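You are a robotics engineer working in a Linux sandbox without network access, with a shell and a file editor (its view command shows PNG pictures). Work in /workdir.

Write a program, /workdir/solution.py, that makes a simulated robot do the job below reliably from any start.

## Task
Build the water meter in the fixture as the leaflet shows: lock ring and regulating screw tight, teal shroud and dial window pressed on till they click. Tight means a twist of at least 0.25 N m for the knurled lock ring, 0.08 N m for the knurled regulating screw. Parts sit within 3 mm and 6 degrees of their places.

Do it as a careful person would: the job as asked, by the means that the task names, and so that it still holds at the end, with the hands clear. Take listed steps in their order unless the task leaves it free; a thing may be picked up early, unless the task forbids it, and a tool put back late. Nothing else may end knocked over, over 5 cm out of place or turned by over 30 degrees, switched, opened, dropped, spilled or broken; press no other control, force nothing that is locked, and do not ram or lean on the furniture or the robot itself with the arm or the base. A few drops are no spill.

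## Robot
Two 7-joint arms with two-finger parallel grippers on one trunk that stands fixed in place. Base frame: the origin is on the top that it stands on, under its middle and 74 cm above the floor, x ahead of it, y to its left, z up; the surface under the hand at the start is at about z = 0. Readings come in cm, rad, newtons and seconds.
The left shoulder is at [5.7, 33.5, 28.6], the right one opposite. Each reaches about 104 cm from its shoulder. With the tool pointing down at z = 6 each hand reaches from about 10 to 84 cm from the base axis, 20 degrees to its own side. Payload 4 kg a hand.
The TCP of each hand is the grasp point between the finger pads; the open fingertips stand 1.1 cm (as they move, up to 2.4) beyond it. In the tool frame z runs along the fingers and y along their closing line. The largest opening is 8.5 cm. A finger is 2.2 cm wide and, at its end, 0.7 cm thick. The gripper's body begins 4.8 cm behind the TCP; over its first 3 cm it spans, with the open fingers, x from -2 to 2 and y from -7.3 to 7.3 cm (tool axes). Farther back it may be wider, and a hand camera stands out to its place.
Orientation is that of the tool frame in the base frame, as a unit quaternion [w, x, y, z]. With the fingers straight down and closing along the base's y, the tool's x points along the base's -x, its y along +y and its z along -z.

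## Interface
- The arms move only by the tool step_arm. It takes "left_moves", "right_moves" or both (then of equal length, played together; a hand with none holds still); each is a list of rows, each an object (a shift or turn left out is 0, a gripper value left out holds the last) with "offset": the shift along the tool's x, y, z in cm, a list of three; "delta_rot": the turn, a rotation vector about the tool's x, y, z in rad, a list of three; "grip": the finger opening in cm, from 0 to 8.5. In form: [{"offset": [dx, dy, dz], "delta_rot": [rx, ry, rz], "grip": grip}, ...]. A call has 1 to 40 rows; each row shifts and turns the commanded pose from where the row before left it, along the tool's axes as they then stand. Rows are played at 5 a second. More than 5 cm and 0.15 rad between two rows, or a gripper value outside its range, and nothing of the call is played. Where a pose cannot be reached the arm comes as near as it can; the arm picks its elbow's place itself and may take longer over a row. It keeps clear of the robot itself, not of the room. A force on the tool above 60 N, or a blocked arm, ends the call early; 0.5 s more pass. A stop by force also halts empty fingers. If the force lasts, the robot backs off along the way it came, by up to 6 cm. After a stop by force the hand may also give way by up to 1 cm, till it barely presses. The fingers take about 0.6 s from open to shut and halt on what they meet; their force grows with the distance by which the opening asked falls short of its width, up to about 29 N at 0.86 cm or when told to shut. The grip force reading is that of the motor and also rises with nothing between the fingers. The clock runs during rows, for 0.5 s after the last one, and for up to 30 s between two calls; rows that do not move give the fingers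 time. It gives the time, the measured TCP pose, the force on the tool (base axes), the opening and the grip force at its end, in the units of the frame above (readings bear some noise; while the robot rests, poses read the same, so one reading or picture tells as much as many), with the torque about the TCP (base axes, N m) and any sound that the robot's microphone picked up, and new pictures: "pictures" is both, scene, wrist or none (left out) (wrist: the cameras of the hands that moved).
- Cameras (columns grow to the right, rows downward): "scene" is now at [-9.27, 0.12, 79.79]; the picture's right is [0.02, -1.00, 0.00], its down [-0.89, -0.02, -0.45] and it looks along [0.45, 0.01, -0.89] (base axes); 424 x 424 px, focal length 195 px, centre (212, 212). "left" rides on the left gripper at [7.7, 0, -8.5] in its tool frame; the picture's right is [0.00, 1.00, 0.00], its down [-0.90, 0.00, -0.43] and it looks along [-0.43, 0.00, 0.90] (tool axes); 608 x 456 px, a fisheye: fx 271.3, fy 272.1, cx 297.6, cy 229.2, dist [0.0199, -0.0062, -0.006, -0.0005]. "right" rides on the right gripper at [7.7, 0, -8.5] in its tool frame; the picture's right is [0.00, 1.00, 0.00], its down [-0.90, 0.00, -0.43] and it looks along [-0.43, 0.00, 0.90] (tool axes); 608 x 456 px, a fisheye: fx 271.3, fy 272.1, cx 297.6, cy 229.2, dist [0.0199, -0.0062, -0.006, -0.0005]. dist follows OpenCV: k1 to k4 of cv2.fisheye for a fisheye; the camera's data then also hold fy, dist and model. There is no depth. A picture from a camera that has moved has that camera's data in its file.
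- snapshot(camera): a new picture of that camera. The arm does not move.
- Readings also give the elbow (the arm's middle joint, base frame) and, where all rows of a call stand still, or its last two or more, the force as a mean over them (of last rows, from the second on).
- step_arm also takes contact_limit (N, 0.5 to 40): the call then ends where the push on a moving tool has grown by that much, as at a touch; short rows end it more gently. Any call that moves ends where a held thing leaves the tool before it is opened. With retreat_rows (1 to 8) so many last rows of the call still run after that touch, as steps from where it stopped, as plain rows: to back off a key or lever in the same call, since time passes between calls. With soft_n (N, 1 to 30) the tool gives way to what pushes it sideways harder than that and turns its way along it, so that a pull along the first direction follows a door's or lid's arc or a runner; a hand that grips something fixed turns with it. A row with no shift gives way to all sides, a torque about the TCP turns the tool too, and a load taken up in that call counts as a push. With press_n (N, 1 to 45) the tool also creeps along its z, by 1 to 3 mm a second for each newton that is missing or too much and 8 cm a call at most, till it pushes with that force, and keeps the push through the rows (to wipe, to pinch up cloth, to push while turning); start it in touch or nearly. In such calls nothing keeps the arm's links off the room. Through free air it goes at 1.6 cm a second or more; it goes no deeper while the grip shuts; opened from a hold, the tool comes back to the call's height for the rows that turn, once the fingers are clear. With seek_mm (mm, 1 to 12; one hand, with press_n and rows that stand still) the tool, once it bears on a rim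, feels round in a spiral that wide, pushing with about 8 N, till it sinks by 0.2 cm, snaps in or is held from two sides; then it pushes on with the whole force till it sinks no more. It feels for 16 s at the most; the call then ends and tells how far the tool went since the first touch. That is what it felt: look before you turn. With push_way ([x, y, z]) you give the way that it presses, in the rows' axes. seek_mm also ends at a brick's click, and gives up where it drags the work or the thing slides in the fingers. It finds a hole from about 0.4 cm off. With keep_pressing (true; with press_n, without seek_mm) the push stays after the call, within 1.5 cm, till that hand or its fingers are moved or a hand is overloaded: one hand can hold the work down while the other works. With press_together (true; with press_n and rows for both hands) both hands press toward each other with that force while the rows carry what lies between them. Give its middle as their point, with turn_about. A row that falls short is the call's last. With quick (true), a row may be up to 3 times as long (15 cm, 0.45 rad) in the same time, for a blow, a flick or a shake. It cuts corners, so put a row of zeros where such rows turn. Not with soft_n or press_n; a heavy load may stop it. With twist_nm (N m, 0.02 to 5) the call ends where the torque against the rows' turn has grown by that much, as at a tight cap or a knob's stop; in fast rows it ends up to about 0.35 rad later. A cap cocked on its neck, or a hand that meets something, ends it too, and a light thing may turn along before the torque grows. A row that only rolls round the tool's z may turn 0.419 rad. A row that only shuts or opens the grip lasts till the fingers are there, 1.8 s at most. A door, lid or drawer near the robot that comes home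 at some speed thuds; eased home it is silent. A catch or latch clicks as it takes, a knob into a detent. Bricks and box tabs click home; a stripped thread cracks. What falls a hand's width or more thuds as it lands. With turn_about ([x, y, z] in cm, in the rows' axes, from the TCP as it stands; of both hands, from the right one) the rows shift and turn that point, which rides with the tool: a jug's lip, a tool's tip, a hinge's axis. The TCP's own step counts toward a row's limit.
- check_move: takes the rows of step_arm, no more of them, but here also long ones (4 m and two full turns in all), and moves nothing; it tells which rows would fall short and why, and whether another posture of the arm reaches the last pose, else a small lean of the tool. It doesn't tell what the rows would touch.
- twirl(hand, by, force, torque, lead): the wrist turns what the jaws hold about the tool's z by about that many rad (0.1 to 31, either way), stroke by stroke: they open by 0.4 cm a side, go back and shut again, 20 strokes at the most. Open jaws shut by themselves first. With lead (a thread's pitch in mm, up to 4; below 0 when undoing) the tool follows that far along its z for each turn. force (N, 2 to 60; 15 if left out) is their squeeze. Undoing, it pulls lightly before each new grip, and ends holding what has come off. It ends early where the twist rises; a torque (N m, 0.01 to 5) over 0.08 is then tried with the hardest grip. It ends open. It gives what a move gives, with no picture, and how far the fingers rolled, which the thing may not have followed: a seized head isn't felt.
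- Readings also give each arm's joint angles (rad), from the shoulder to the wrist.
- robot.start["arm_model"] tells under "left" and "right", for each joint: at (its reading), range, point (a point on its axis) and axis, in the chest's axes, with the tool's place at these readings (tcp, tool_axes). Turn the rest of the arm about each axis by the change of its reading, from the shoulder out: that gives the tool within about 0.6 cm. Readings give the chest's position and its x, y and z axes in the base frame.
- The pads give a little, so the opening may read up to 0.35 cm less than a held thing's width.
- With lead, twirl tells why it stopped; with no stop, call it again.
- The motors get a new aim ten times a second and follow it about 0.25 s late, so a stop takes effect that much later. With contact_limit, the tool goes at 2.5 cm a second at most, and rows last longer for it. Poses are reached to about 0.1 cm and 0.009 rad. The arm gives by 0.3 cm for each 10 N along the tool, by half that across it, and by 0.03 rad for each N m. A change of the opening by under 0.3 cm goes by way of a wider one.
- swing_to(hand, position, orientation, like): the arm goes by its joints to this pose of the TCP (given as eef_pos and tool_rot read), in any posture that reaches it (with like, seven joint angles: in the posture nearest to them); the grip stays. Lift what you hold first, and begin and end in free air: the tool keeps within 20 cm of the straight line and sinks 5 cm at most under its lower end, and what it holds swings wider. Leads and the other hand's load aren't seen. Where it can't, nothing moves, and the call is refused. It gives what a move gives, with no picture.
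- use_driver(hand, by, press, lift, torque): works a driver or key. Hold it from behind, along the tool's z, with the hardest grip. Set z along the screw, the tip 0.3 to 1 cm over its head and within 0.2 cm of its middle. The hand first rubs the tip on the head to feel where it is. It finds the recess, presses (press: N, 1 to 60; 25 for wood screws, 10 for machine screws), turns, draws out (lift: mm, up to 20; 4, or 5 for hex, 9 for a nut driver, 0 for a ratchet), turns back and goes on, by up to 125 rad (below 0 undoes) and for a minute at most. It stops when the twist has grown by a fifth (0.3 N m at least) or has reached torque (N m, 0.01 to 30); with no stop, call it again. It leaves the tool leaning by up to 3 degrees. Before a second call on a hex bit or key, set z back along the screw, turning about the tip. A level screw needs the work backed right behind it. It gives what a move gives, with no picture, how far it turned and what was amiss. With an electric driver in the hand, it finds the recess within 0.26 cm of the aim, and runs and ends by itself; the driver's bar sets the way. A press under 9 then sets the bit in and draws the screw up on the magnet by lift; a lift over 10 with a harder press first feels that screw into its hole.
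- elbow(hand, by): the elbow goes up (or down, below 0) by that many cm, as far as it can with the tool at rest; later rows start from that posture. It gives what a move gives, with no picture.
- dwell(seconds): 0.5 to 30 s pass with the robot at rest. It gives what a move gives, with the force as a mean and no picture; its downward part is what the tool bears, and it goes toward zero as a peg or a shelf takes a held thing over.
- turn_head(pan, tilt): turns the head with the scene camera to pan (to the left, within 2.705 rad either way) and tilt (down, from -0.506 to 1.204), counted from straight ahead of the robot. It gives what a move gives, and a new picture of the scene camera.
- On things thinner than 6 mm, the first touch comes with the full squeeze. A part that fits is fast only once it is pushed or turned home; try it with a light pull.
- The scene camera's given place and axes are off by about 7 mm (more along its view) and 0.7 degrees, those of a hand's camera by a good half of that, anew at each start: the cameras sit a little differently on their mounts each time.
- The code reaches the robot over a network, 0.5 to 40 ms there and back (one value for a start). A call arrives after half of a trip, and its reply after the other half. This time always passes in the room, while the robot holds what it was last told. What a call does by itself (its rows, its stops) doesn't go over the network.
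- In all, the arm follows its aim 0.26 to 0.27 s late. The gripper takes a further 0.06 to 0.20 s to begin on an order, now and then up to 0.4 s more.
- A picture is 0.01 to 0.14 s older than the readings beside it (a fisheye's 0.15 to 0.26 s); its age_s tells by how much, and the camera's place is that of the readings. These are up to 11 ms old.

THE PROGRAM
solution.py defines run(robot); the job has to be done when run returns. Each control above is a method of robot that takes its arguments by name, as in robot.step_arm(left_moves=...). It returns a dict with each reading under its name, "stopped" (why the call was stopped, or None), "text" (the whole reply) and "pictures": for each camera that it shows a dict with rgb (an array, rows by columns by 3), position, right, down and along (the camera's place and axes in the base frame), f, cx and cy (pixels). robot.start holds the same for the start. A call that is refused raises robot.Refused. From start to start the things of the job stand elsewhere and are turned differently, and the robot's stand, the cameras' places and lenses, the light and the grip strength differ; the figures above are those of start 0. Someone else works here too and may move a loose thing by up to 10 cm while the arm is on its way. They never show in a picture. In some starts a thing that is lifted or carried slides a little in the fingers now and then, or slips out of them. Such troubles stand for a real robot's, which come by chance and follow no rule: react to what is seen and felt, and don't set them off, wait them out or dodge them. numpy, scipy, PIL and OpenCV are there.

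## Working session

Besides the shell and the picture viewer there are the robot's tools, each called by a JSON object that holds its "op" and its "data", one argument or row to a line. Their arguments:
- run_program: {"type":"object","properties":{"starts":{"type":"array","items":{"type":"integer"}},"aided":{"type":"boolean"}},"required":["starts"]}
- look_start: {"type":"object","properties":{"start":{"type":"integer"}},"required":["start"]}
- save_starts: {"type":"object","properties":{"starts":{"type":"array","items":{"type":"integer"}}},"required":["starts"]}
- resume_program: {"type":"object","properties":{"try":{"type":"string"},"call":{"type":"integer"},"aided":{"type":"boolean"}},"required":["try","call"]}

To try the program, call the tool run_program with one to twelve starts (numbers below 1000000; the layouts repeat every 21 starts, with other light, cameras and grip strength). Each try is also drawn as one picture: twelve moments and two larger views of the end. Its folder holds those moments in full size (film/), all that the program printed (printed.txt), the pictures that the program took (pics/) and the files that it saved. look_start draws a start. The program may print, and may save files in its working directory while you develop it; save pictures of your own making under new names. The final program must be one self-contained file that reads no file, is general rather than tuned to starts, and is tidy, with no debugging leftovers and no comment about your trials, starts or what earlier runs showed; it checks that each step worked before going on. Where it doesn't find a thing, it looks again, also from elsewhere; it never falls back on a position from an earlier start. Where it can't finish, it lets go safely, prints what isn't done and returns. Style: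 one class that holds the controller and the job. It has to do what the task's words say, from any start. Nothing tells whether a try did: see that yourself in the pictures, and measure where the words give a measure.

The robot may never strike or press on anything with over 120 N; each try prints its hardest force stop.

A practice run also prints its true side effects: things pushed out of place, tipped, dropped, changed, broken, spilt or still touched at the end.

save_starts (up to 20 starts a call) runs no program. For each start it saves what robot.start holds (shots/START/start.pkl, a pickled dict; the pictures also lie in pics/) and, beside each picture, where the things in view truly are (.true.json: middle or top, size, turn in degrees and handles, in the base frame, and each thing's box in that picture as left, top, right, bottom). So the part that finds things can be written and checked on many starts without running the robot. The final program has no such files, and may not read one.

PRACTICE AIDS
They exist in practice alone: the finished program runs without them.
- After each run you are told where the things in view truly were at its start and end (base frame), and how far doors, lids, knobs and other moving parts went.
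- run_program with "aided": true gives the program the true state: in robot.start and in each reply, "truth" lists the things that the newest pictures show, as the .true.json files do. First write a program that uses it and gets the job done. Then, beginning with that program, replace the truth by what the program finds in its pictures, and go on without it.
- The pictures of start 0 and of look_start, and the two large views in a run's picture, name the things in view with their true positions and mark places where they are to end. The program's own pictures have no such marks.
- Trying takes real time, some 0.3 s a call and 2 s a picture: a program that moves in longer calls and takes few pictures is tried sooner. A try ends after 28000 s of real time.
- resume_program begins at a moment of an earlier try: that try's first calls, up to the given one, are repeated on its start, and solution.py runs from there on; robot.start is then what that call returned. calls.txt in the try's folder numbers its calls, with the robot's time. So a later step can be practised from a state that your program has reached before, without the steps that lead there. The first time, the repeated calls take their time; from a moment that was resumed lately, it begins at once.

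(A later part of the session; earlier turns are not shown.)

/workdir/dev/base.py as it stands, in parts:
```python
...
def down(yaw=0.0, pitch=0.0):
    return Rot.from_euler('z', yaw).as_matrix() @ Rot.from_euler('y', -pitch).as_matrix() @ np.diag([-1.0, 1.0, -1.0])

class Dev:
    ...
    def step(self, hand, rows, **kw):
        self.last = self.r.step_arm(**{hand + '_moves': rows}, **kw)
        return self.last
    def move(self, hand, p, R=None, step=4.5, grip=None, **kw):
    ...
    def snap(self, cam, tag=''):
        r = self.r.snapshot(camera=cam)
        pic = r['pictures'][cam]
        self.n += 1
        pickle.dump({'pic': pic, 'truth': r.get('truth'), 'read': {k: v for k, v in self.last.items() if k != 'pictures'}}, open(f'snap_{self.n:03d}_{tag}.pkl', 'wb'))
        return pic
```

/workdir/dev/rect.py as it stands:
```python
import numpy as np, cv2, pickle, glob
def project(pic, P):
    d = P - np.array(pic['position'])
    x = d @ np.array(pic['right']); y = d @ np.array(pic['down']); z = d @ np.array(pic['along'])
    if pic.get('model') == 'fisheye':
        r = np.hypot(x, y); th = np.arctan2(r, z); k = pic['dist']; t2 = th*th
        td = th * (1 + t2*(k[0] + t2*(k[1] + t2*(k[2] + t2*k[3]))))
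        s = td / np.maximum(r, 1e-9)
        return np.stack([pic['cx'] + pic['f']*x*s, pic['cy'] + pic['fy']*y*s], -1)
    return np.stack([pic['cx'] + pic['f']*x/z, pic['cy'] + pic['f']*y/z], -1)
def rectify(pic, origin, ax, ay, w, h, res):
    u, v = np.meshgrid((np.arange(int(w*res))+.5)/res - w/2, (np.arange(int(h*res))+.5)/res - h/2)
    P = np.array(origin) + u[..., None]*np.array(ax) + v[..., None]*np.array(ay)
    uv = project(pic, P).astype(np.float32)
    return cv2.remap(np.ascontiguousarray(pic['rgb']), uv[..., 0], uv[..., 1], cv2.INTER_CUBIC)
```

View /workdir/pics/a.png

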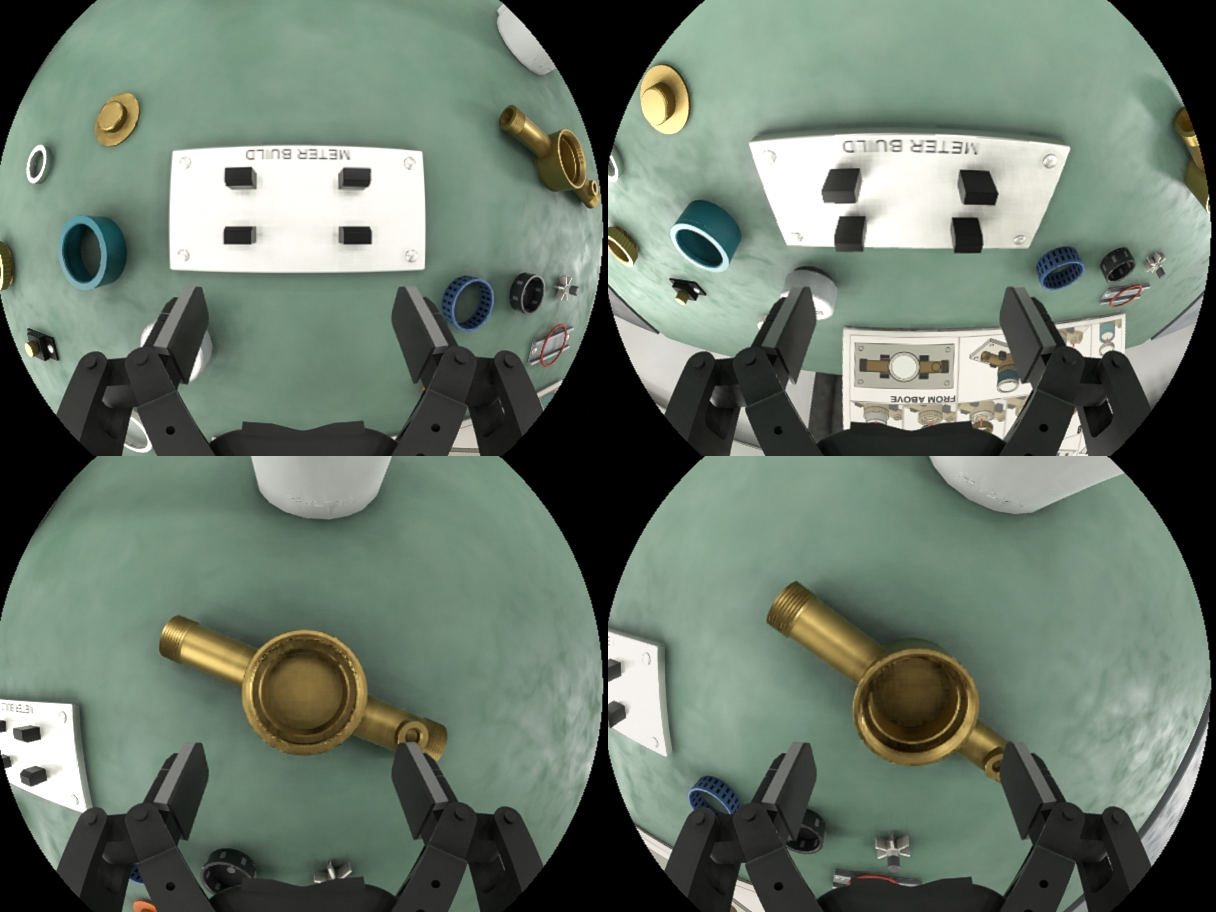

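View /workdir/pics/b.png

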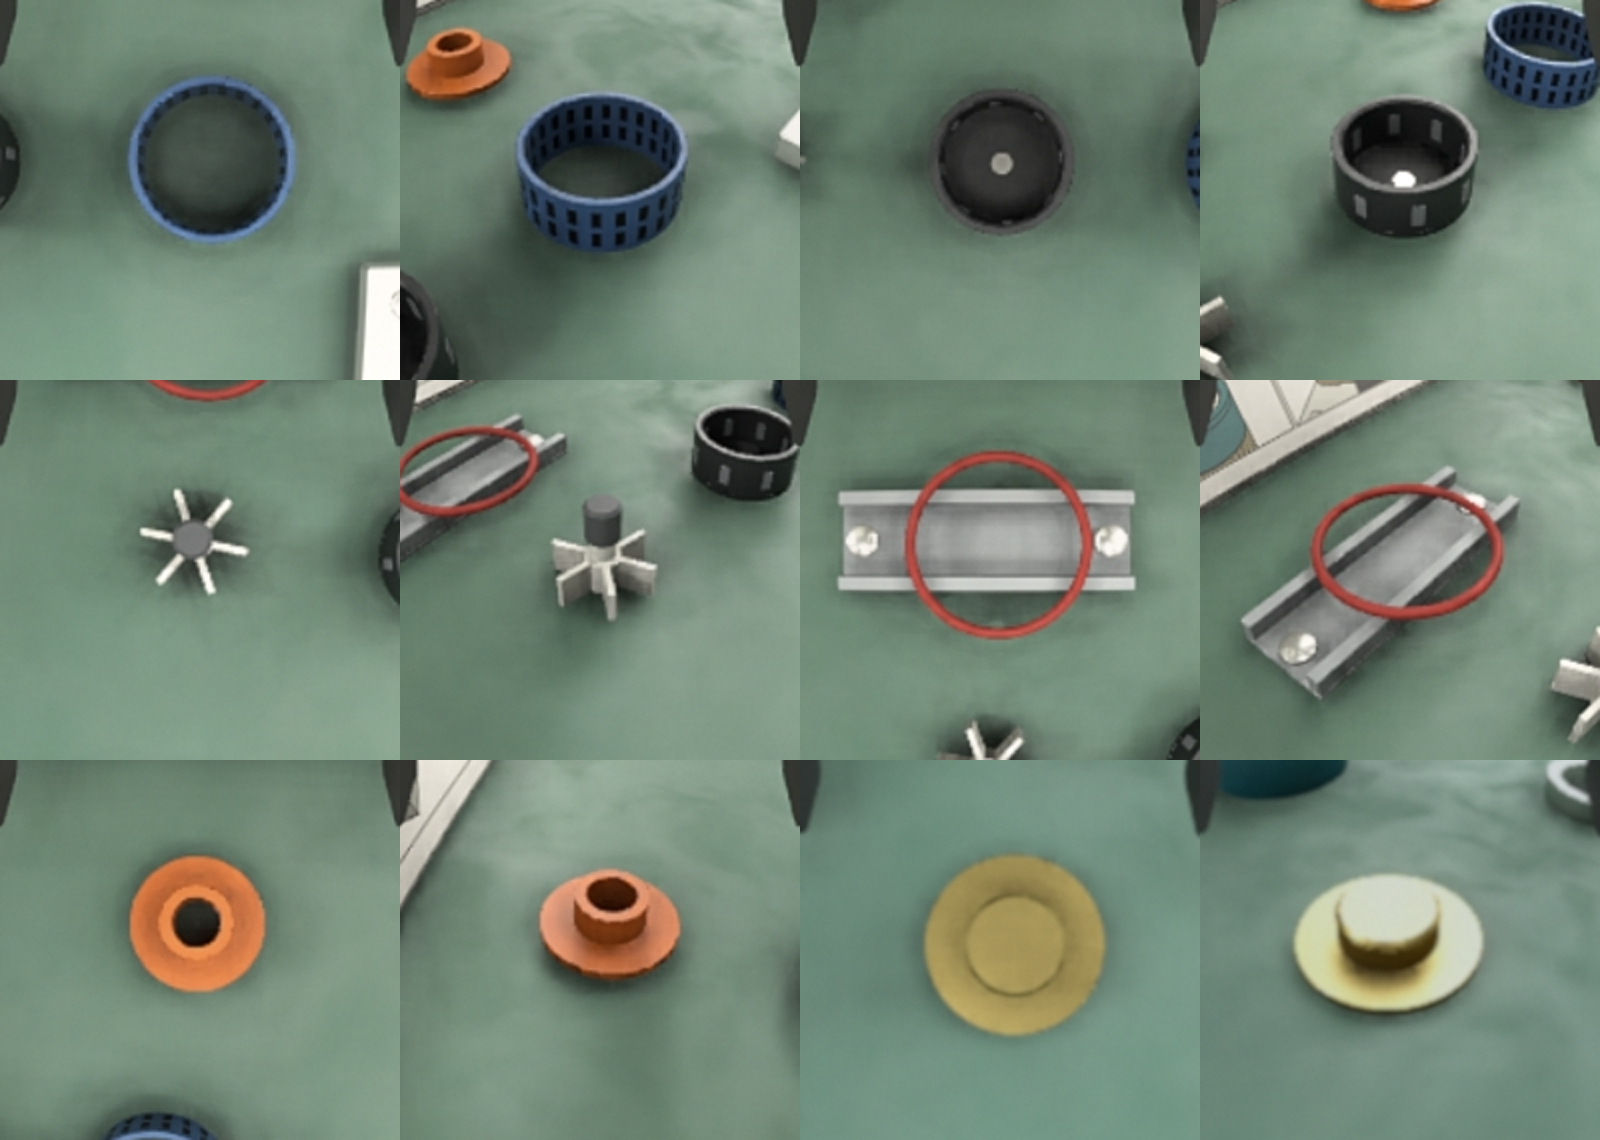

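View /workdir/pics/c.png

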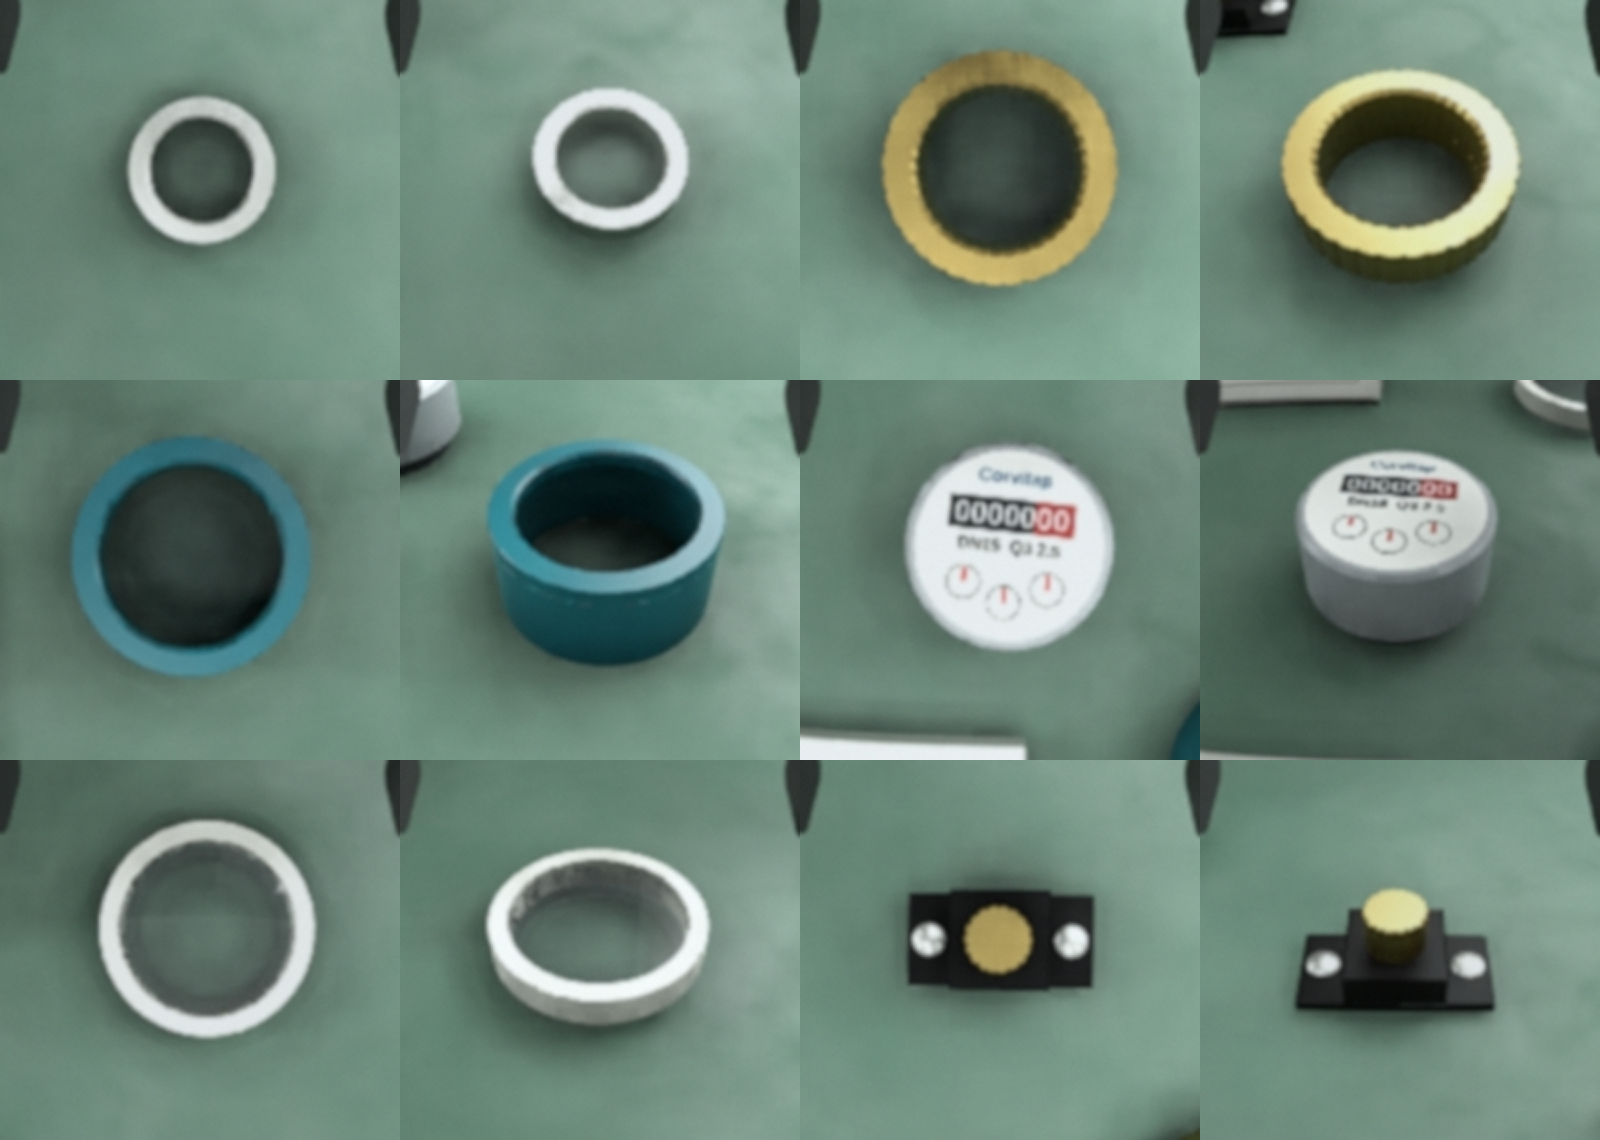

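{"op": "look_start", "data": {
  "start": 19
}}

```text
time: 0.0
left_eef_pos: [44.68, 10.83, 25.66]
left_tool_rot: [0.0, 0.0, 1.0, 0.0]
left_force: [-0.9, -0.3, 0.1]
left_wrist_torque: [0.0, 0.01, 0.02]
left_width: 8.52
left_grasp_force: 0.0
left_joint angles: [0.141, 0.429, -0.553, 1.552, 0.234, 1.229, 2.409]
left_elbow: [23.08, 31.32, 66.97]
right_eef_pos: [36.93, -27.45, 34.6]
right_tool_rot: [0.001, 0.001, 1.0, 0.0]
right_force: [0.7, 0.0, -0.6]
right_wrist_torque: [0.03, 0.0, 0.04]
right_width: 8.52
right_grasp_force: 0.0
right_joint angles: [2.037, -0.529, 1.251, 1.751, 0.499, 1.571, 2.309]
right_elbow: [16.17, -50.83, 65.18]
chest position: [-0.01, -0.01, 28.58]
chest axes: [[1.0, -0.0004, 0.0], [0.0004, 1.0, 0.0], [0.0, 0.0, 1.0]]
head pan, tilt: [0.01, 0.925]
pictures: runs/005_start19/pics/000_scene.png, runs/005_start19/pics/000_right.png, runs/005_start19/pics/000_left.png
```

View /workdir/runs/004_start0/film.png

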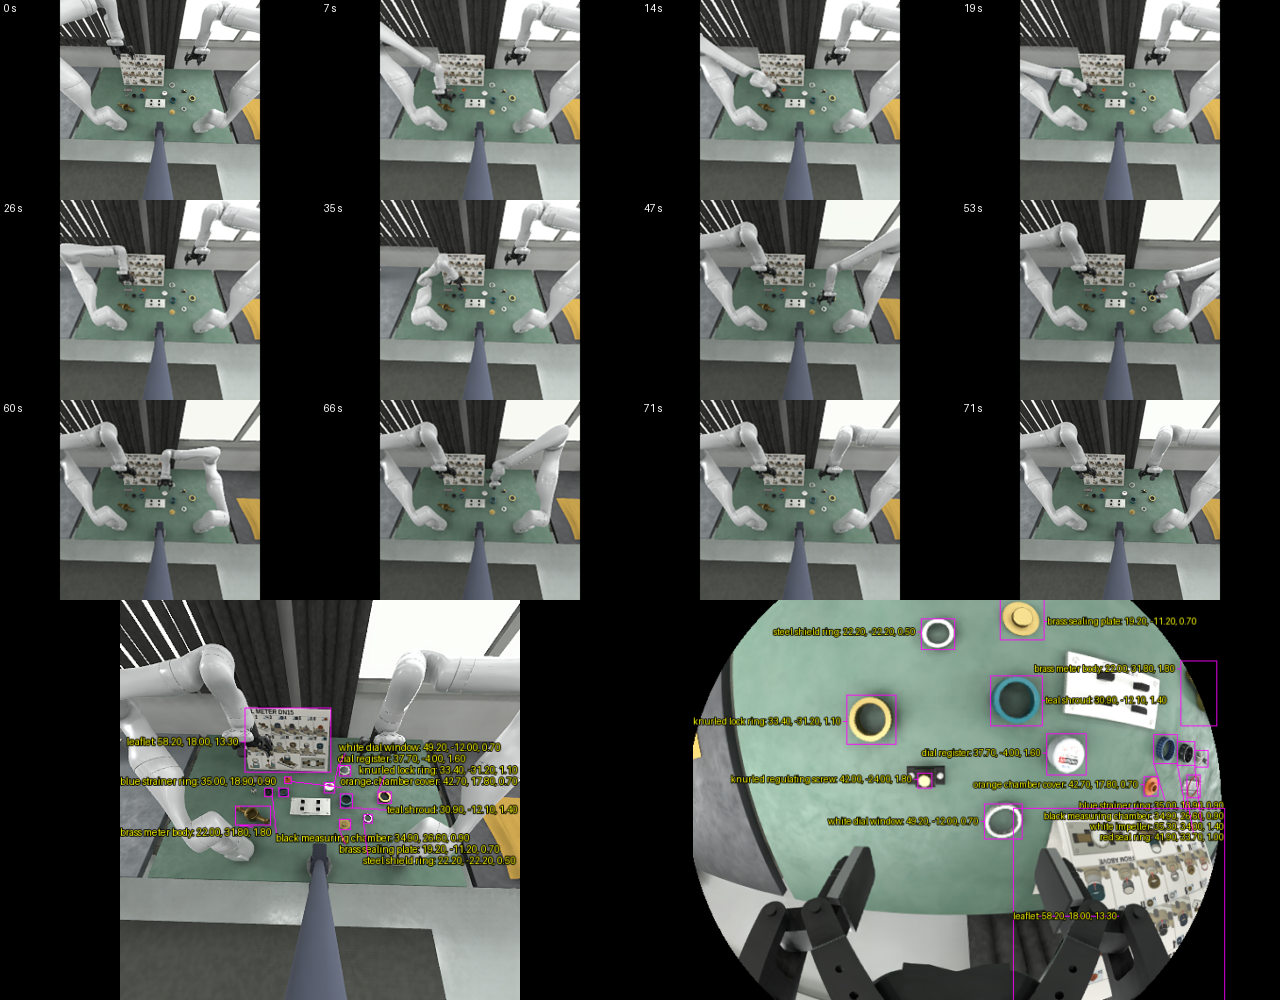

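```bash
cd /workdir; cat > dev/t3.py <<'EOF'
def run(robot):
    d = Dev(robot)
    cam = np.array([7.7, 0, -8.5])
    c = np.array([29.5, 5, 1.5])
    for hand, home in (('left', [30, 30, 25]), ('right', [35, -25, 25])):
        d.move(hand, [30, 5 + (15 if hand == 'left' else -15), 22], down())
        for yaw, pitch, z in [(0, 0, 9), (60, 0, 9), (-60, 0, 9), (0, -20, 7), (0, 15, 9), (0, 0, 20), (-100 if hand == 'left' else 100, 0, 7)]:
            R = down(np.radians(yaw), np.radians(pitch))
            d.move(hand, [c[0], c[1], z], R)
            d.snap(hand, f'cal_{hand}')
        d.move(hand, home, down())
    # small corrections
    hand = 'right'
    p = np.array([32, -22, 8.0])
    for i in range(6):
        d.move(hand, p, down())
    for i in range(3):
        d.step(hand, [{}]); print('zero row', d.last[hand + '_eef_pos'], d.last[hand + '_tool_rot'], d.last['time'])
    for i in range(6):
        d.step(hand, [{'offset': [0.03, 0, 0]}]); print('x .03', d.last[hand + '_eef_pos'], d.last[hand + '_tool_rot'])
    for i in range(4):
        d.step(hand, [{'offset': [0, 0.1, 0]}]); print('y .1', d.last[hand + '_eef_pos'], d.last[hand + '_tool_rot'])
    for w in (8.5, 7, 6, 5, 4, 3, 2, 1, 0):
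        d.move(hand, [31, -22, 3.2], down(), grip=w)
        d.step(hand, [{}, {}])
        d.step(hand, [{'offset': [0, 0, 0.1]}] * 25, contact_limit=3)
        print('touch', w, d.last[hand + '_width'], d.last[hand + '_eef_pos'], d.last[hand + '_force'], d.last['stopped'], d.last[hand + '_grasp_force'])
        if w in (6, 3, 0): d.snap(hand, f'fing_{w}')
    print(d.last['text'])
    d.move(hand, [31, -22, 15], down())
    print(robot.check_move(right_moves=[{'offset': [-60, 0, 10]}]))
EOF
cat dev/base.py dev/t3.py > solution.py
```

```text
(no output)
```

{"op": "run_program", "data": {
  "starts": [0],
  "aided": true
}}

```text
start 0: the program ran to its end; ended at 109 s after 83 calls; force stops 0; side effects: none; picture: runs/006_start0/film.png
truly, at the start (base frame, cm): brass meter body middle [22.0, 31.8, 1.8], turned -113.0 degrees; blue strainer ring middle [35.0, 18.9, 0.9], turned -53.0 degrees; black measuring chamber middle [34.9, 26.6, 0.9], turned -83.0 degrees; white impeller middle [35.3, 34.0, 1.4], turned -101.0 degrees; orange chamber cover middle [42.7, 17.8, 0.7], turned -93.0 degrees; red seal ring middle [41.9, 33.7, 1.0], turned -99.0 degrees; brass sealing plate middle [19.2, -11.2, 0.7], turned -78.0 degrees; steel shield ring middle [22.2, -22.2, 0.5], turned -79.0 degrees; dial register middle [37.7, -4.0, 1.6], turned -96.0 degrees; knurled lock ring middle [33.4, -31.2, 1.1], turned -78.0 degrees; teal shroud middle [30.9, -12.1, 1.4], turned -93.0 degrees; white dial window middle [49.2, -12.0, 0.7], turned -64.0 degrees; knurled regulating screw middle [42.0, -24.0, 1.8], turned -90.0 degrees; leaflet middle [57.7, 18.2, 13.3], turned -91.0 degrees
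truly, at the end (base frame, cm): brass meter body middle [22.0, 31.8, 1.8], turned -113.0 degrees; blue strainer ring middle [35.0, 18.9, 0.9], turned -53.0 degrees; black measuring chamber middle [34.9, 26.6, 0.9], turned -83.0 degrees; white impeller middle [35.3, 34.0, 1.4], turned -101.0 degrees; orange chamber cover middle [42.7, 17.8, 0.7], turned -93.0 degrees; red seal ring middle [41.9, 33.7, 1.0], turned -99.0 degrees; brass sealing plate middle [19.2, -11.2, 0.7], turned -78.0 degrees; steel shield ring middle [22.2, -22.2, 0.5], turned -79.0 degrees; dial register middle [37.7, -4.0, 1.6], turned -96.0 degrees; knurled lock ring middle [33.4, -31.2, 1.1], turned -78.0 degrees; teal shroud middle [30.9, -12.1, 1.4], turned -93.0 degrees; white dial window middle [49.2, -12.0, 0.7], turned -64.0 degrees; leaflet middle [57.7, 18.2, 13.3], turned -91.0 degrees
: 0.02
right_grasp_force: 20.8
right_joint angles: [-0.056, 0.663, -0.63, 2.405, 1.154, 0.407, 1.555]
right_elbow: [31.28, -34.97, 62.09]
right joints allow a turn about the tool's z of: [6.283, -1.745]
chest position: [0.0, -0.01, 28.57]
chest axes: [[1.0, 0.0, 0.0], [0.0, 1.0, 0.0], [0.0, 0.0, 1.0]]
head pan, tilt: [0.017, 1.1]
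stopped in row 10 (right hand): the force on the tool changed by as much as was asked; the commanded pose now lies on the row's line, as far along as the tool got
move right [ 31 -22  15] err [-0.02 -0.07 -0.12] [ 0.002 -0.004  0.   ] F [-0.2, -0.7, -0.6] w 0.02 t 108.7 None
{'stopped': None, 'text': 'right hand would fall short: row 1 (row 1: joint 4 at its end (1 is at the shoulder); short by 13.1 cm and 0.0 rad; no clear posture reaches the last pose from here)', 'right hand would fall short': 'row 1 (row 1: joint 4 at its end (1 is at the shoulder); short by 13.1 cm and 0.0 rad; no clear posture reaches the last pose from here)', 'truth': [{'name': 'brass meter body', 'centre': [22.0, 31.8, 1.8], 'size': [17.0, 6.1, 3.6], 'yaw': -113.0, 'tilt': 0, 'foot_top_z': [0.0, 3.6]}, {'name': 'blue strainer ring', 'centre': [35.0, 18.9, 0.9], 'size': [4.4, 4.4, 1.8], 'yaw': -53.0, 'tilt': 0, 'foot_top_z': [0.0, 1.8]}, {'name': 'black measuring chamber', 'centre': [34.9, 26.6, 0.9], 'size': [3.8, 3.8, 1.8], 'yaw': -83.0, 'tilt': 0, 'foot_top_z': [0.0, 1.8]}, {'name': 'orange chamber cover', 'centre': [42.7, 17.8, 0.7], 'size': [3.8, 3.8, 1.4], 'yaw': -93.0, 'tilt': 0, 'foot_top_z': [0.0, 1.5]}, {'name': 'brass sealing plate', 'centre': [19.2, -11.2, 0.7], 'size': [5.2, 5.2, 1.3], 'yaw': -78.0, 'tilt': 0, 'foot_top_z': [0.0, 1.3]}, {'name': 'steel shield ring', 'centre': [22.2, -22.2, 0.5], 'size': [4.1, 4.1, 1.0], 'yaw': -79.0, 'tilt': 0, 'foot_top_z': [0.0, 1.0]}, {'name': 'dial register', 'centre': [37.7, -4.0, 1.6], 'size': [5.1, 5.1, 3.2], 'yaw': -96.0, 'tilt': 0, 'foot_top_z': [0.0, 3.2]}, {'name': 'knurled lock ring', 'centre': [33.4, -31.2, 1.1], 'size': [6.0, 6.0, 2.1], 'yaw': -78.0, 'tilt': 0, 'foot_top_z': [0.0, 2.1]}, {'name': 'teal shroud', 'centre': [30.9, -12.1, 1.4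], 'size': [6.0, 6.0, 2.8], 'yaw': -93.0, 'tilt': 0, 'foot_top_z': [0.0, 2.8]}, {'name': 'white dial window', 'centre': [49.2, -12.0, 0.7], 'size': [5.8, 5.8, 1.3], 'yaw': -64.0, 'tilt': 0, 'foot_top_z': [0.0, 1.3]}, {'name': 'leaflet', 'centre': [57.7, 18.2, 13.3], 'size': [42.0, 19.3, 26.5], 'yaw': -91.0, 'tilt': 0, 'foot_top_z': [0.0, 26.5]}], 'pictures': {}}
```

```bash
cd /workdir; cat $(ls -d runs/* | tail -1)/printed.txt | cut -c1-900
```

```text
move left [30 20 22] err [-0.11 -0.17  0.01] [ 0.004 -0.002  0.002] F [0.1, -0.1, -0.1] w 8.52 t 1.8 None
move left [29.5  5.   9. ] err [0.03 0.04 0.05] [-0.004  0.     0.004] F [0.3, -0.3, 0.4] w 8.52 t 4.2 None
move left [29.5  5.   9. ] err [ 0.08  0.06 -0.01] [-0.001  0.002 -0.007] F [0.0, -0.3, -0.4] w 8.52 t 7.2 None
move left [29.5  5.   9. ] err [-0.06 -0.08 -0.01] [-0.004  0.005 -0.003] F [-0.9, 0.5, 0.2] w 8.52 t 10.8 None
move left [29.5  5.   7. ] err [-0.01  0.07  0.04] [ 0.005 -0.005  0.003] F [1.1, 0.1, 0.1] w 8.52 t 13.0 None
move left [29.5  5.   9. ] err [-0.06  0.06 -0.03] [-0.001  0.003  0.004] F [0.4, 0.0, 0.2] w 8.52 t 14.6 None
move left [29.5  5.  20. ] err [ 0.12 -0.1  -0.12] [ 0.    -0.006 -0.004] F [0.8, -0.4, 0.5] w 8.52 t 15.9 None
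move left [29.5  5.   7. ] err [-0.19  0.17  0.17] [0.    0.003 0.   ] F [0.3, -0.2, -0.6] w 8.52 t 19.1 None
move left [30 30 25] err [-0.11 -0.04 -0.19] [-0.006 -0.004  0.006] F [0.2, 0.3, -0.6] w 8.52 t 22.2 None
move right [ 30 -10  22] err [-0.05  0.16  0.07] [-0.004 -0.006  0.   ] F [-0.3, -0.1, -0.8] w 8.54 t 24.0 None
move right [29.5  5.   9. ] err [ 0.01 -0.07  0.07] [ 0.     0.008 -0.002] F [1.2, 1.4, 0.1] w 8.54 t 25.6 None
move right [29.5  5.   9. ] err [-0.08 -0.01 -0.12] [0.008 0.002 0.   ] F [0.5, -0.3, -0.5] w 8.54 t 27.7 None
move right [29.5  5.   9. ] err [0.03 0.05 0.08] [-0.004  0.    -0.   ] F [-0.9, -0.6, -0.3] w 8.54 t 31.3 None
move right [29.5  5.   7. ] err [-0.08 -0.1  -0.08] [ 0.    -0.003  0.002] F [-0.4, -0.2, -0.2] w 8.54 t 33.6 None
move right [29.5  5.   9. ] err [0.12 0.02 0.13] [ 0.003  0.003 -0.004] F [-0.4, 0.4, 0.1] w 8.54 t 35.2 None
move right [29.5  5.  20. ] err [-0.11  0.05 -0.08] [-0.004 -0.002  0.006] F [0.2, 0.3, -0.2] w 8.54 t 36.4 None
move right [29.5  5.   7. ] err [0.02 0.1  0.11] [-0.     0.003 -0.003] F [0.4, 0.2, 0.4] w 8.54 t 39.6 None
move right [ 35 -25  25] err [-0.05 -0.04 -0.02] [ 0.004 -0.006  0.002] F [-0.3, -0.7, 0.1] w 8.54 t 43.2 None
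move right [ 32. -22.   8.] err [-0.13 -0.13 -0.08] [-0.004  0.    -0.002] F [0.1, 0.6, 0.7] w 8.54 t 44.5 None
move right [ 32. -22.   8.] err [0.   0.   0.06] [-0.004 -0.002 -0.002] F [-0.6, 0.9, 0.0] w 8.54 t 45.3 None
move right [ 32. -22.   8.] err [ 0.    0.   -0.06] [ 0.006  0.006 -0.002] F [0.1, 0.3, -1.1] w 8.54 t 46.0 None
move right [ 32. -22.   8.] err [0.02 0.07 0.06] [-0.002 -0.002  0.008] F [-0.4, 0.3, 0.4] w 8.54 t 46.8 None
move right [ 32. -22.   8.] err [ 0.1  -0.08  0.06] [-0.004 -0.002 -0.002] F [0.1, 0.2, 0.6] w 8.54 t 47.5 None
move right [ 32. -22.   8.] err [-0.08  0.02 -0.06] [ 0.006 -0.002  0.   ] F [0.3, 0.1, -0.4] w 8.54 t 48.3 None
zero row [31.94, -21.98, 7.95] [0.001, 0.0, 1.0, 0.003] 49.0
zero row [31.93, -21.97, 7.94] [0.001, 0.0, 1.0, 0.003] 49.8
zero row [31.93, -21.97, 7.94] [0.001, 0.0, 1.0, 0.003] 50.6
x .03 [31.93, -21.98, 7.94] [0.001, 0.0, 1.0, 0.003]
x .03 [31.92, -21.98, 8.03] [0.001, 0.0, 1.0, 0.003]
x .03 [31.91, -21.98, 8.02] [0.001, 0.0, 1.0, 0.003]
x .03 [31.87, -21.92, 8.02] [0.001, 0.0, 1.0, 0.003]
x .03 [31.89, -21.93, 8.01] [0.001, 0.0, 1.0, 0.003]
x .03 [31.79, -21.94, 8.02] [0.001, 0.0, 1.0, 0.003]
y .1 [31.77, -21.83, 8.0] [0.001, 0.0, 1.0, 0.003]
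y .1 [31.78, -21.74, 7.99] [0.001, 0.0, 1.0, 0.003]
y .1 [31.88, -21.71, 8.12] [0.001, 0.0, 1.0, 0.003]
y .1 [31.79, -21.62, 8.1] [0.001, 0.0, 1.0, 0.003]
move right [ 31.  -22.    3.2] err [-0.06 -0.02 -0.08] [-0.004  0.004 -0.002] F [0.1, -0.5, -0.1] w 8.54 t 59.0 None
touch 8.5 8.54 [31.03, -21.86, 1.09] [-0.9, 0.0, 1.5] stopped in row 23 (right hand): the force on the tool changed by as much as was asked; the commanded pose now lies on the row's line, as far along as the tool got 0.4
move right [ 31.  -22.    3.2] err [ 0.05 -0.08  0.01] [-0.002  0.002  0.   ] F [0.5, 0.2, 1.1] w 7.04 t 66.5 None
touch 7 7.04 [30.96, -22.04, 1.62] [0.4, -0.4, 0.4] stopped in row 17 (right hand): the force on the tool changed by as much as was asked; the commanded pose now lies on the row's line, as far along as the tool got 0.1
move right [ 31.  -22.    3.2] err [-0.01 -0.01  0.08] [-0.002  0.002  0.   ] F [-0.4, -0.6, -0.3] w 6.04 t 72.7 None
touch 6 6.04 [30.99, -21.96, 1.91] [-0.6, 0.5, 1.2] stopped in row 16 (right hand): the force on the tool changed by as much as was asked; the commanded pose now lies on the row's line, as far along as the tool got 0.5
move right [ 31.  -22.    3.2] err [-0.05 -0.08 -0.11] [0.002 0.    0.   ] F [0.2, 0.1, 0.1] w 5.05 t 78.8 None
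touch 5 5.05 [31.04, -22.04, 2.1] [-0.1, 0.2, 0.9] stopped in row 13 (right hand): the force on the tool changed by as much as was asked; the commanded pose now lies on the row's line, as far along as the tool got 0.0
move right [ 31.  -22.    3.2] err [-0.02 -0.04  0.04] [0.002 0.    0.   ] F [0.5, -0.6, -0.2] w 4.04 t 84.0 None
touch 4 4.04 [31.04, -22.03, 2.26] [0.1, 0.5, 0.5] stopped in row 12 (right hand): the force on the tool changed by as much as was asked; the commanded pose now lies on the row's line, as far along as the tool got 0.1
move right [ 31.  -22.    3.2] err [ 0.   -0.05 -0.09] [0.002 0.    0.   ] F [-0.7, 0.2, -0.1] w 3.04 t 89.2 None
touch 3 3.04 [30.96, -21.95, 2.33] [-0.6, -0.5, 0.7] stopped in row 11 (right hand): the force on the tool changed by as much as was asked; the commanded pose now lies on the row's line, as far along as the tool got 0.1
move right [ 31.  -22.    3.2] err [-0.01 -0.04  0.06] [-0.006 -0.002  0.   ] F [-0.2, -1.0, -0.1] w 2.05 t 94.3 None
touch 2 2.05 [31.0, -22.06, 2.43] [0.0, -0.6, 0.9] stopped in row 10 (right hand): the force on the tool changed by as much as was asked; the commanded pose now lies on the row's line, as far along as the tool got 0.0
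move right [ 31.  -22.    3.2] err [-0.04 -0.04  0.01] [ 0.002 -0.002  0.   ] F [0.7, -1.0, -0.1] w 1.03 t 99.1 None
touch 1 1.03 [30.96, -21.96, 2.43] [0.2, 0.8, 0.1] stopped in row 10 (right hand): the force on the tool changed by as much as was asked; the commanded pose now lies on the row's line, as far along as the tool got 0.1
move right [ 31.  -22.    3.2] err [ 0.08 -0.01 -0.02] [ 0.002 -0.002  0.   ] F [0.4, -0.4, -0.6] w 0.02 t 103.9 None
touch 0 0.02 [31.06, -22.03, 2.39] [-0.1, -0.4, -0.2] stopped in row 10 (right hand): the force on the tool changed by as much as was asked; the commanded pose now lies on the row's line, as far along as the tool got 20.8
time: 107.4
left_eef_pos: [29.9, 29.98, 24.8]
left_tool_rot: [0.002, -0.001, 1.0, -0.001]
left_force: [0.2, -0.3, -0.3]
left_wrist_torque: [-0.03, 0.0, 0.0]
left_width: 8.52
left_grasp_force: 0.1
left_joint angles: [-1.421, 0.37, -1.873, 2.122, 0.384, 1.157, 2.508]
left_elbow: [6.86, 47.88, 68.21]
right_eef_pos: [31.06, -22.03, 2.39]
right_tool_rot: [0.0, 0.0, 1.0, 0.001]
right_force: [-0.1, -0.4, -0.2]
right_wrist_torque: [0.03, -0.03, -0.04]
right_width: 0.02
right_grasp_force: 20.8
right_joint angles: [-0.056, 0.663, -0.63, 2.405, 1.154, 0.407, 1.555]
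right_elbow: [31.28, -34.97, 62.09]
right joints allow a turn about the tool's z of: [6.283, -1.745]
chest position: [0.0, -0.01, 28.57]
chest axes: [[1.0, 0.0, 0.0], [0.0, 1.0, 0.0], [0.0, 0.0, 1.0]]
head pan, tilt: [0.017, 1.1]
stopped in row 10 (right hand): the force on the tool changed by as much as was asked; the commanded pose now lies on the row's line, as far along as the tool got
move right [ 31 -22  15] err [-0.02 -0.07 -0.12] [ 0.002 -0.004  0.   ] F [-0.2, -0.7, -0.6] w 0.02 t 108.7 None
{'stopped': None, 'text': 'right hand would fall short: row 1 (row 1: joint 4 at its end (1 is at the shoulder); short by 13.1 cm and 0.0 rad; no clear posture reaches the last pose from here)', 'right hand would fall short': 'row 1 (row 1: joint 4 at its end (1 is at the shoulder); short by 13.1 cm and 0.0 rad; no clear posture reaches the last pose from here)', 'truth': [{'name': 'brass meter body', 'centre': [22.0, 31.8, 1.8], 'size': [17.0, 6.1, 3.6], 'yaw': -113.0, 'tilt': 0, 'foot_top_z': [0.0, 3.6]}, {'name': 'blue strainer ring', 'centre': [35.0, 18.9, 0.9], 'size': [4.4, 4.4, 1.8], 'yaw': -53.0, 'tilt': 0, 'foot_top_z': [0.0, 1.8]}, {'name': 'black measuring chamber', 'centre': [34.9, 26.6, 0.9], 'size': [3.8, 3.8, 1.8], 'yaw': -83.0, 'tilt': 0, 'foot_top_z': [0.0, 1.8]}, {'name': 'orange chamber cover', 'centre': [42.7, 17.8, 0.7], 'size': [3.8, 3.8, 1.4], 'yaw': -93.0, 'tilt':
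```

```bash
cd /workdir; python3 -c "
import sys; sys.path.insert(0,'dev')
from rect import *
def grid(im,res,w,h):
    im=im.copy()
    for i in range(-int(w/2),int(w/2)+1):
        x=int((i+w/2)*res); cv2.line(im,(x,0),(x,12),(255,0,0),1); cv2.putText(im,str(i),(x-6,26),0,0.45,(255,0,0))
    for i in range(-int(h/2),int(h/2)+1):
        y=int((i+h/2)*res); cv2.line(im,(0,y),(12,y),(255,0,0),1); cv2.putText(im,str(i),(14,y+4),0,0.45,(255,0,0))
    return im
fs=sorted(glob.glob('runs/006_start0/snap*.pkl'))
a=[grid(rectify(pickle.load(open(fs[i],'rb'))['pic'],[29.5,5,0.8],[0,-1,0],[-1,0,0],22,12,40),40,22,12) for i in (0,3)]
fs=sorted(glob.glob('runs/004_start0/snap*.pkl'))
y=np.radians(-113)
b=[grid(rectify(pickle.load(open(fs[i],'rb'))['pic'],[22,31.8,z],[np.cos(y),np.sin(y),0],[np.sin(y),-np.cos(y),0],22,12,40),40,22,12) for i,z in ((2,3.6),(3,3.6))]
cv2.imwrite('pics/a.png',np.vstack([np.hstack(a),np.hstack(b)])[...,::-1])
"
```

```text
(no output)
```

View /workdir/pics/a.png

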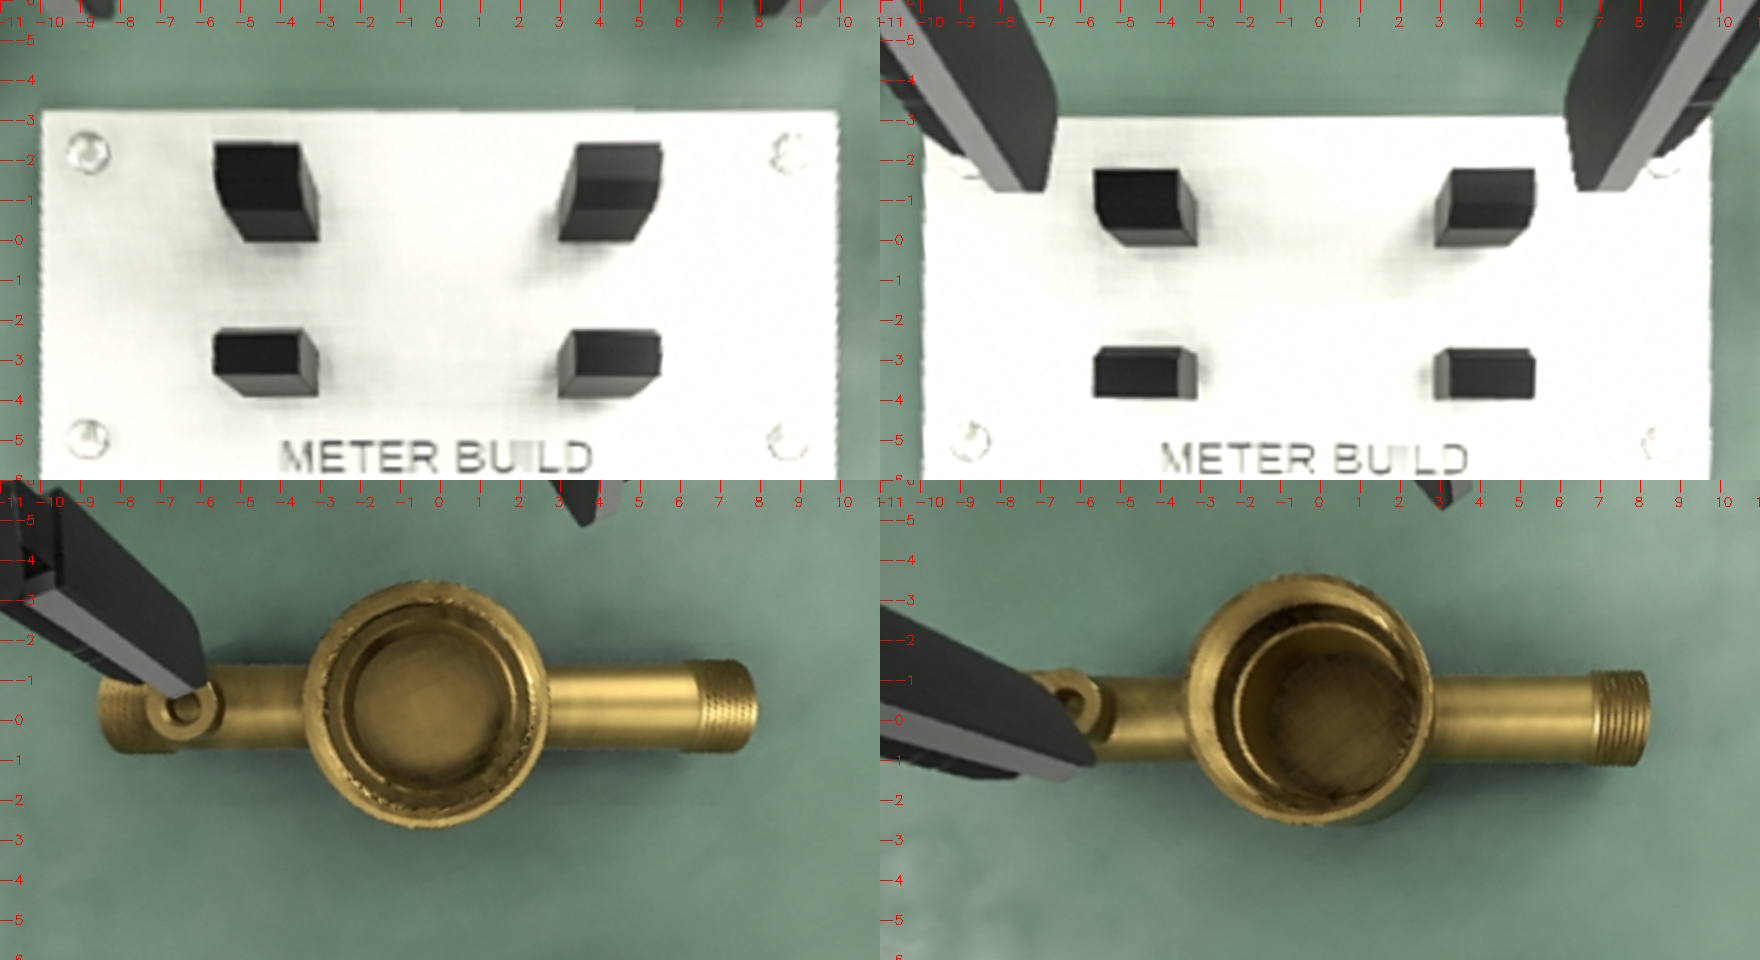

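```bash
cd /workdir; cat > dev/ba.py <<'EOF'
import sys; sys.path.insert(0,'dev')
import numpy as np, cv2, pickle, glob
from scipy.spatial.transform import Rotation as Rot
from scipy.optimize import least_squares
from scipy.spatial import ConvexHull
from scipy.ndimage import gaussian_filter1d

def campose(pic, d):
    R = np.array([pic['right'], pic['down'], pic['along']]).T
    return np.array(pic['position']) + R @ d[:3], R @ Rot.from_rotvec(d[3:6]).as_matrix()
def proj(pic, d, P):
    p, R = campose(pic, d)
    X = (P - p) @ R
    x, y, z = X[..., 0], X[..., 1], X[..., 2]
    r = np.hypot(x, y); th = np.arctan2(r, z); k = pic['dist']; t2 = th*th
    s = th * (1 + t2*(k[0] + t2*(k[1] + t2*(k[2] + t2*k[3])))) / np.maximum(r, 1e-9)
    return np.stack([pic['cx'] + pic['f']*x*s, pic['cy'] + pic['fy']*y*s], -1)
def profile(img, uv, n, reach):
    s = np.arange(-reach - 2, reach + 2.01, 0.25)
    t = np.stack([-n[:, 1], n[:, 0]], 1)
    acc = 0
    for k in (-1, 0, 1):
        q = (uv[:, None] + k * t[:, None] + s[None, :, None] * n[:, None]).astype(np.float32)
        acc = acc + cv2.remap(img, q[..., 0], q[..., 1], cv2.INTER_LINEAR)
    return s, acc / 3
def geom(g):
    L, W, h, u0, u1, v0, v1, z1, z2, v2 = g
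    plate = np.array([[L, W, h], [-L, W, h], [-L, -W, h], [L, -W, h]])
    posts = []
    for su in (1, -1):
        for sv in (1, -1):
            posts.append(np.array([[su*u, sv*v, z] for u in (u0, u1) for v, z in ((v0, h), (v1, h), (v1, z2), (v2, z2), (v0, z1))]))
    return np.vstack([plate] + posts)
def world(f, V):
    return V @ Rot.from_euler('z', f[2]).as_matrix().T + [f[0], f[1], 0]
def measure(pic, d, f, g, reach):
    V = world(f, geom(g)); c, _ = campose(pic, d)
    E = []
    for i in range(4):
        a, b = i, (i+1) % 4
        E += [(a, b, t, -1) for t in np.linspace(0.04, 0.96, 24 if i % 2 == 0 else 12)]
    for k in range(4):
        idx = 4 + 10*k + np.arange(10)
        q = (V[idx, :2] - c[:2]) / (c[2] - V[idx, 2:3])
        hv = idx[ConvexHull(q).vertices]
        for a, b in zip(hv, np.roll(hv, -1)):
            l = np.linalg.norm(proj(pic, d, V[a]) - proj(pic, d, V[b]))
            n = int((l - 5) / 3)
            if n > 0: E += [(a, b, t, 1) for t in np.linspace(3/l, 1-3/l, n)]
    E = np.array(E); a = E[:, 0].astype(int); b = E[:, 1].astype(int); t = E[:, 2:3]; pol = E[:, 3]
    P = V[a]*(1-t) + V[b]*t
    uv = proj(pic, d, P); tg = proj(pic, d, P + 0.001*(V[b]-V[a])) - uv; tg /= np.linalg.norm(tg, axis=1)[:, None]
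    n = np.stack([-tg[:, 1], tg[:, 0]], 1)   # outward
    img = pic['rgb'].astype(np.float32).mean(2)
    s, pr = profile(img, uv, n, reach)
    gr = gaussian_filter1d(pr, 2.5, axis=1, order=1) * 4 * pol[:, None]
    gr[:, np.abs(s) > reach] = -1
    j = gr.argmax(1); j = np.clip(j, 1, len(s)-2); r = np.arange(len(j))
    y0, y1, y2 = gr[r, j-1], gr[r, j], gr[r, j+1]
    off = s[j] + 0.25*0.5*(y0-y2)/np.minimum(y0-2*y1+y2, -1e-6)
    ok = (y1 > 10) & (y0 > 0) & (y2 > 0)
    lo = pr.min(1); hi = pr.max(1)
    ok &= np.where(pol < 0, lo > 85, hi > 150)
    return dict(a=a[ok], b=b[ok], t=t[ok], pol=pol[ok], m=(uv + off[:, None]*n)[ok], n=n[ok])
def resid(pic, d, f, g, M, bias):
    V = world(f, geom(g)); P = V[M['a']]*(1-M['t']) + V[M['b']]*M['t']
    return ((proj(pic, d, P) - M['m'])*M['n']).sum(1) + np.where(M['pol'] < 0, bias[0], -bias[1])
if __name__ == '__main__':
    fs = sorted(glob.glob('runs/006_start0/snap*cal*.pkl'))
    pics = [pickle.load(open(f, 'rb'))['pic'] for f in fs]; hand = [0 if 'left' in f else 1 for f in fs]
    g0 = np.array([10, 4.7, 0.8, 3.05, 4.85, 1.35, 2.45, 2.6, 3.3, 1.8])
    x = np.r_[28.1, 5.1, -np.pi/2, np.zeros(12), g0, np.zeros(4)]
    def unpack(x): return x[:3], [x[3:9], x[9:15]], x[15:25], [x[25:27], x[27:29]]
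    for it, reach in enumerate([12, 8, 5, 3, 3, 2.5]):
        f, D, g, B = unpack(x)
        Ms = [measure(p, D[h], f, g, reach) for p, h in zip(pics, hand)]
        def fun(x):
            f, D, g, B = unpack(x)
            return np.concatenate([resid(p, D[h], f, g, M, B[h]) for p, h, M in zip(pics, hand, Ms)] + [(g-g0)*(30 if it < 2 else 0.3), x[25:]*1])
        s = least_squares(fun, x, loss='soft_l1', f_scale=0.4); x = s.x
        r = fun(x); print(it, len(r), np.median(np.abs(r)).round(3))
    f, D, g, B = unpack(x)
    np.set_printoptions(precision=3, suppress=True)
    print(f, np.degrees(f[2])); print(D[0][:3], np.degrees(D[0][3:])); print(D[1][:3], np.degrees(D[1][3:])); print(g, B)
    for p, h, M in zip(pics, hand, Ms):
        r = resid(p, D[h], f, g, M, B[h])
        s = least_squares(lambda q: resid(p, D[h], q, g, M, B[h]), f, loss='soft_l1', f_scale=0.4)
        print(h, len(r), np.median(np.abs(r)).round(3), (s.x - f))
    pickle.dump((f, D, g), open('dev/cal0.pkl', 'wb'))
EOF
python3 dev/ba.py
```

```text
0 2012 0.566
1 2141 0.529
2 2209 0.508
3 2103 0.444
4 2089 0.445
5 2033 0.428
[27.536  5.002 -1.577] -90.36807571816475
[-0.117 -0.402  0.442] [-0.325  0.137  0.058]
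[-0.052 -0.463  0.148] [-0.843  0.041 -0.145]
[9.216 4.32  1.306 2.795 4.522 1.277 2.346 3.061 3.497 1.581] [array([1.072, 0.178]), array([1.721, 0.36 ])]
0 175 0.558 [ 0.033 -0.041  0.003]
0 150 0.221 [ 0.005 -0.052  0.002]
0 163 0.266 [-0.    -0.025 -0.004]
0 162 0.329 [-0.     0.013  0.003]
0 187 0.469 [-0.046  0.014  0.001]
0 109 0.243 [-0.02   0.065  0.002]
0 182 0.418 [ 0.012 -0.01  -0.005]
1 71 0.87 [ 0.041  0.204 -0.003]
1 145 0.801 [-0.049  0.044 -0.003]
1 133 0.563 [-0.031  0.038  0.001]
1 146 0.353 [-0.008  0.044  0.001]
1 167 0.473 [ 0.038 -0.003 -0.002]
1 97 0.222 [-0.027 -0.019  0.   ]
1 132 0.776 [ 0.045 -0.041  0.003]
```

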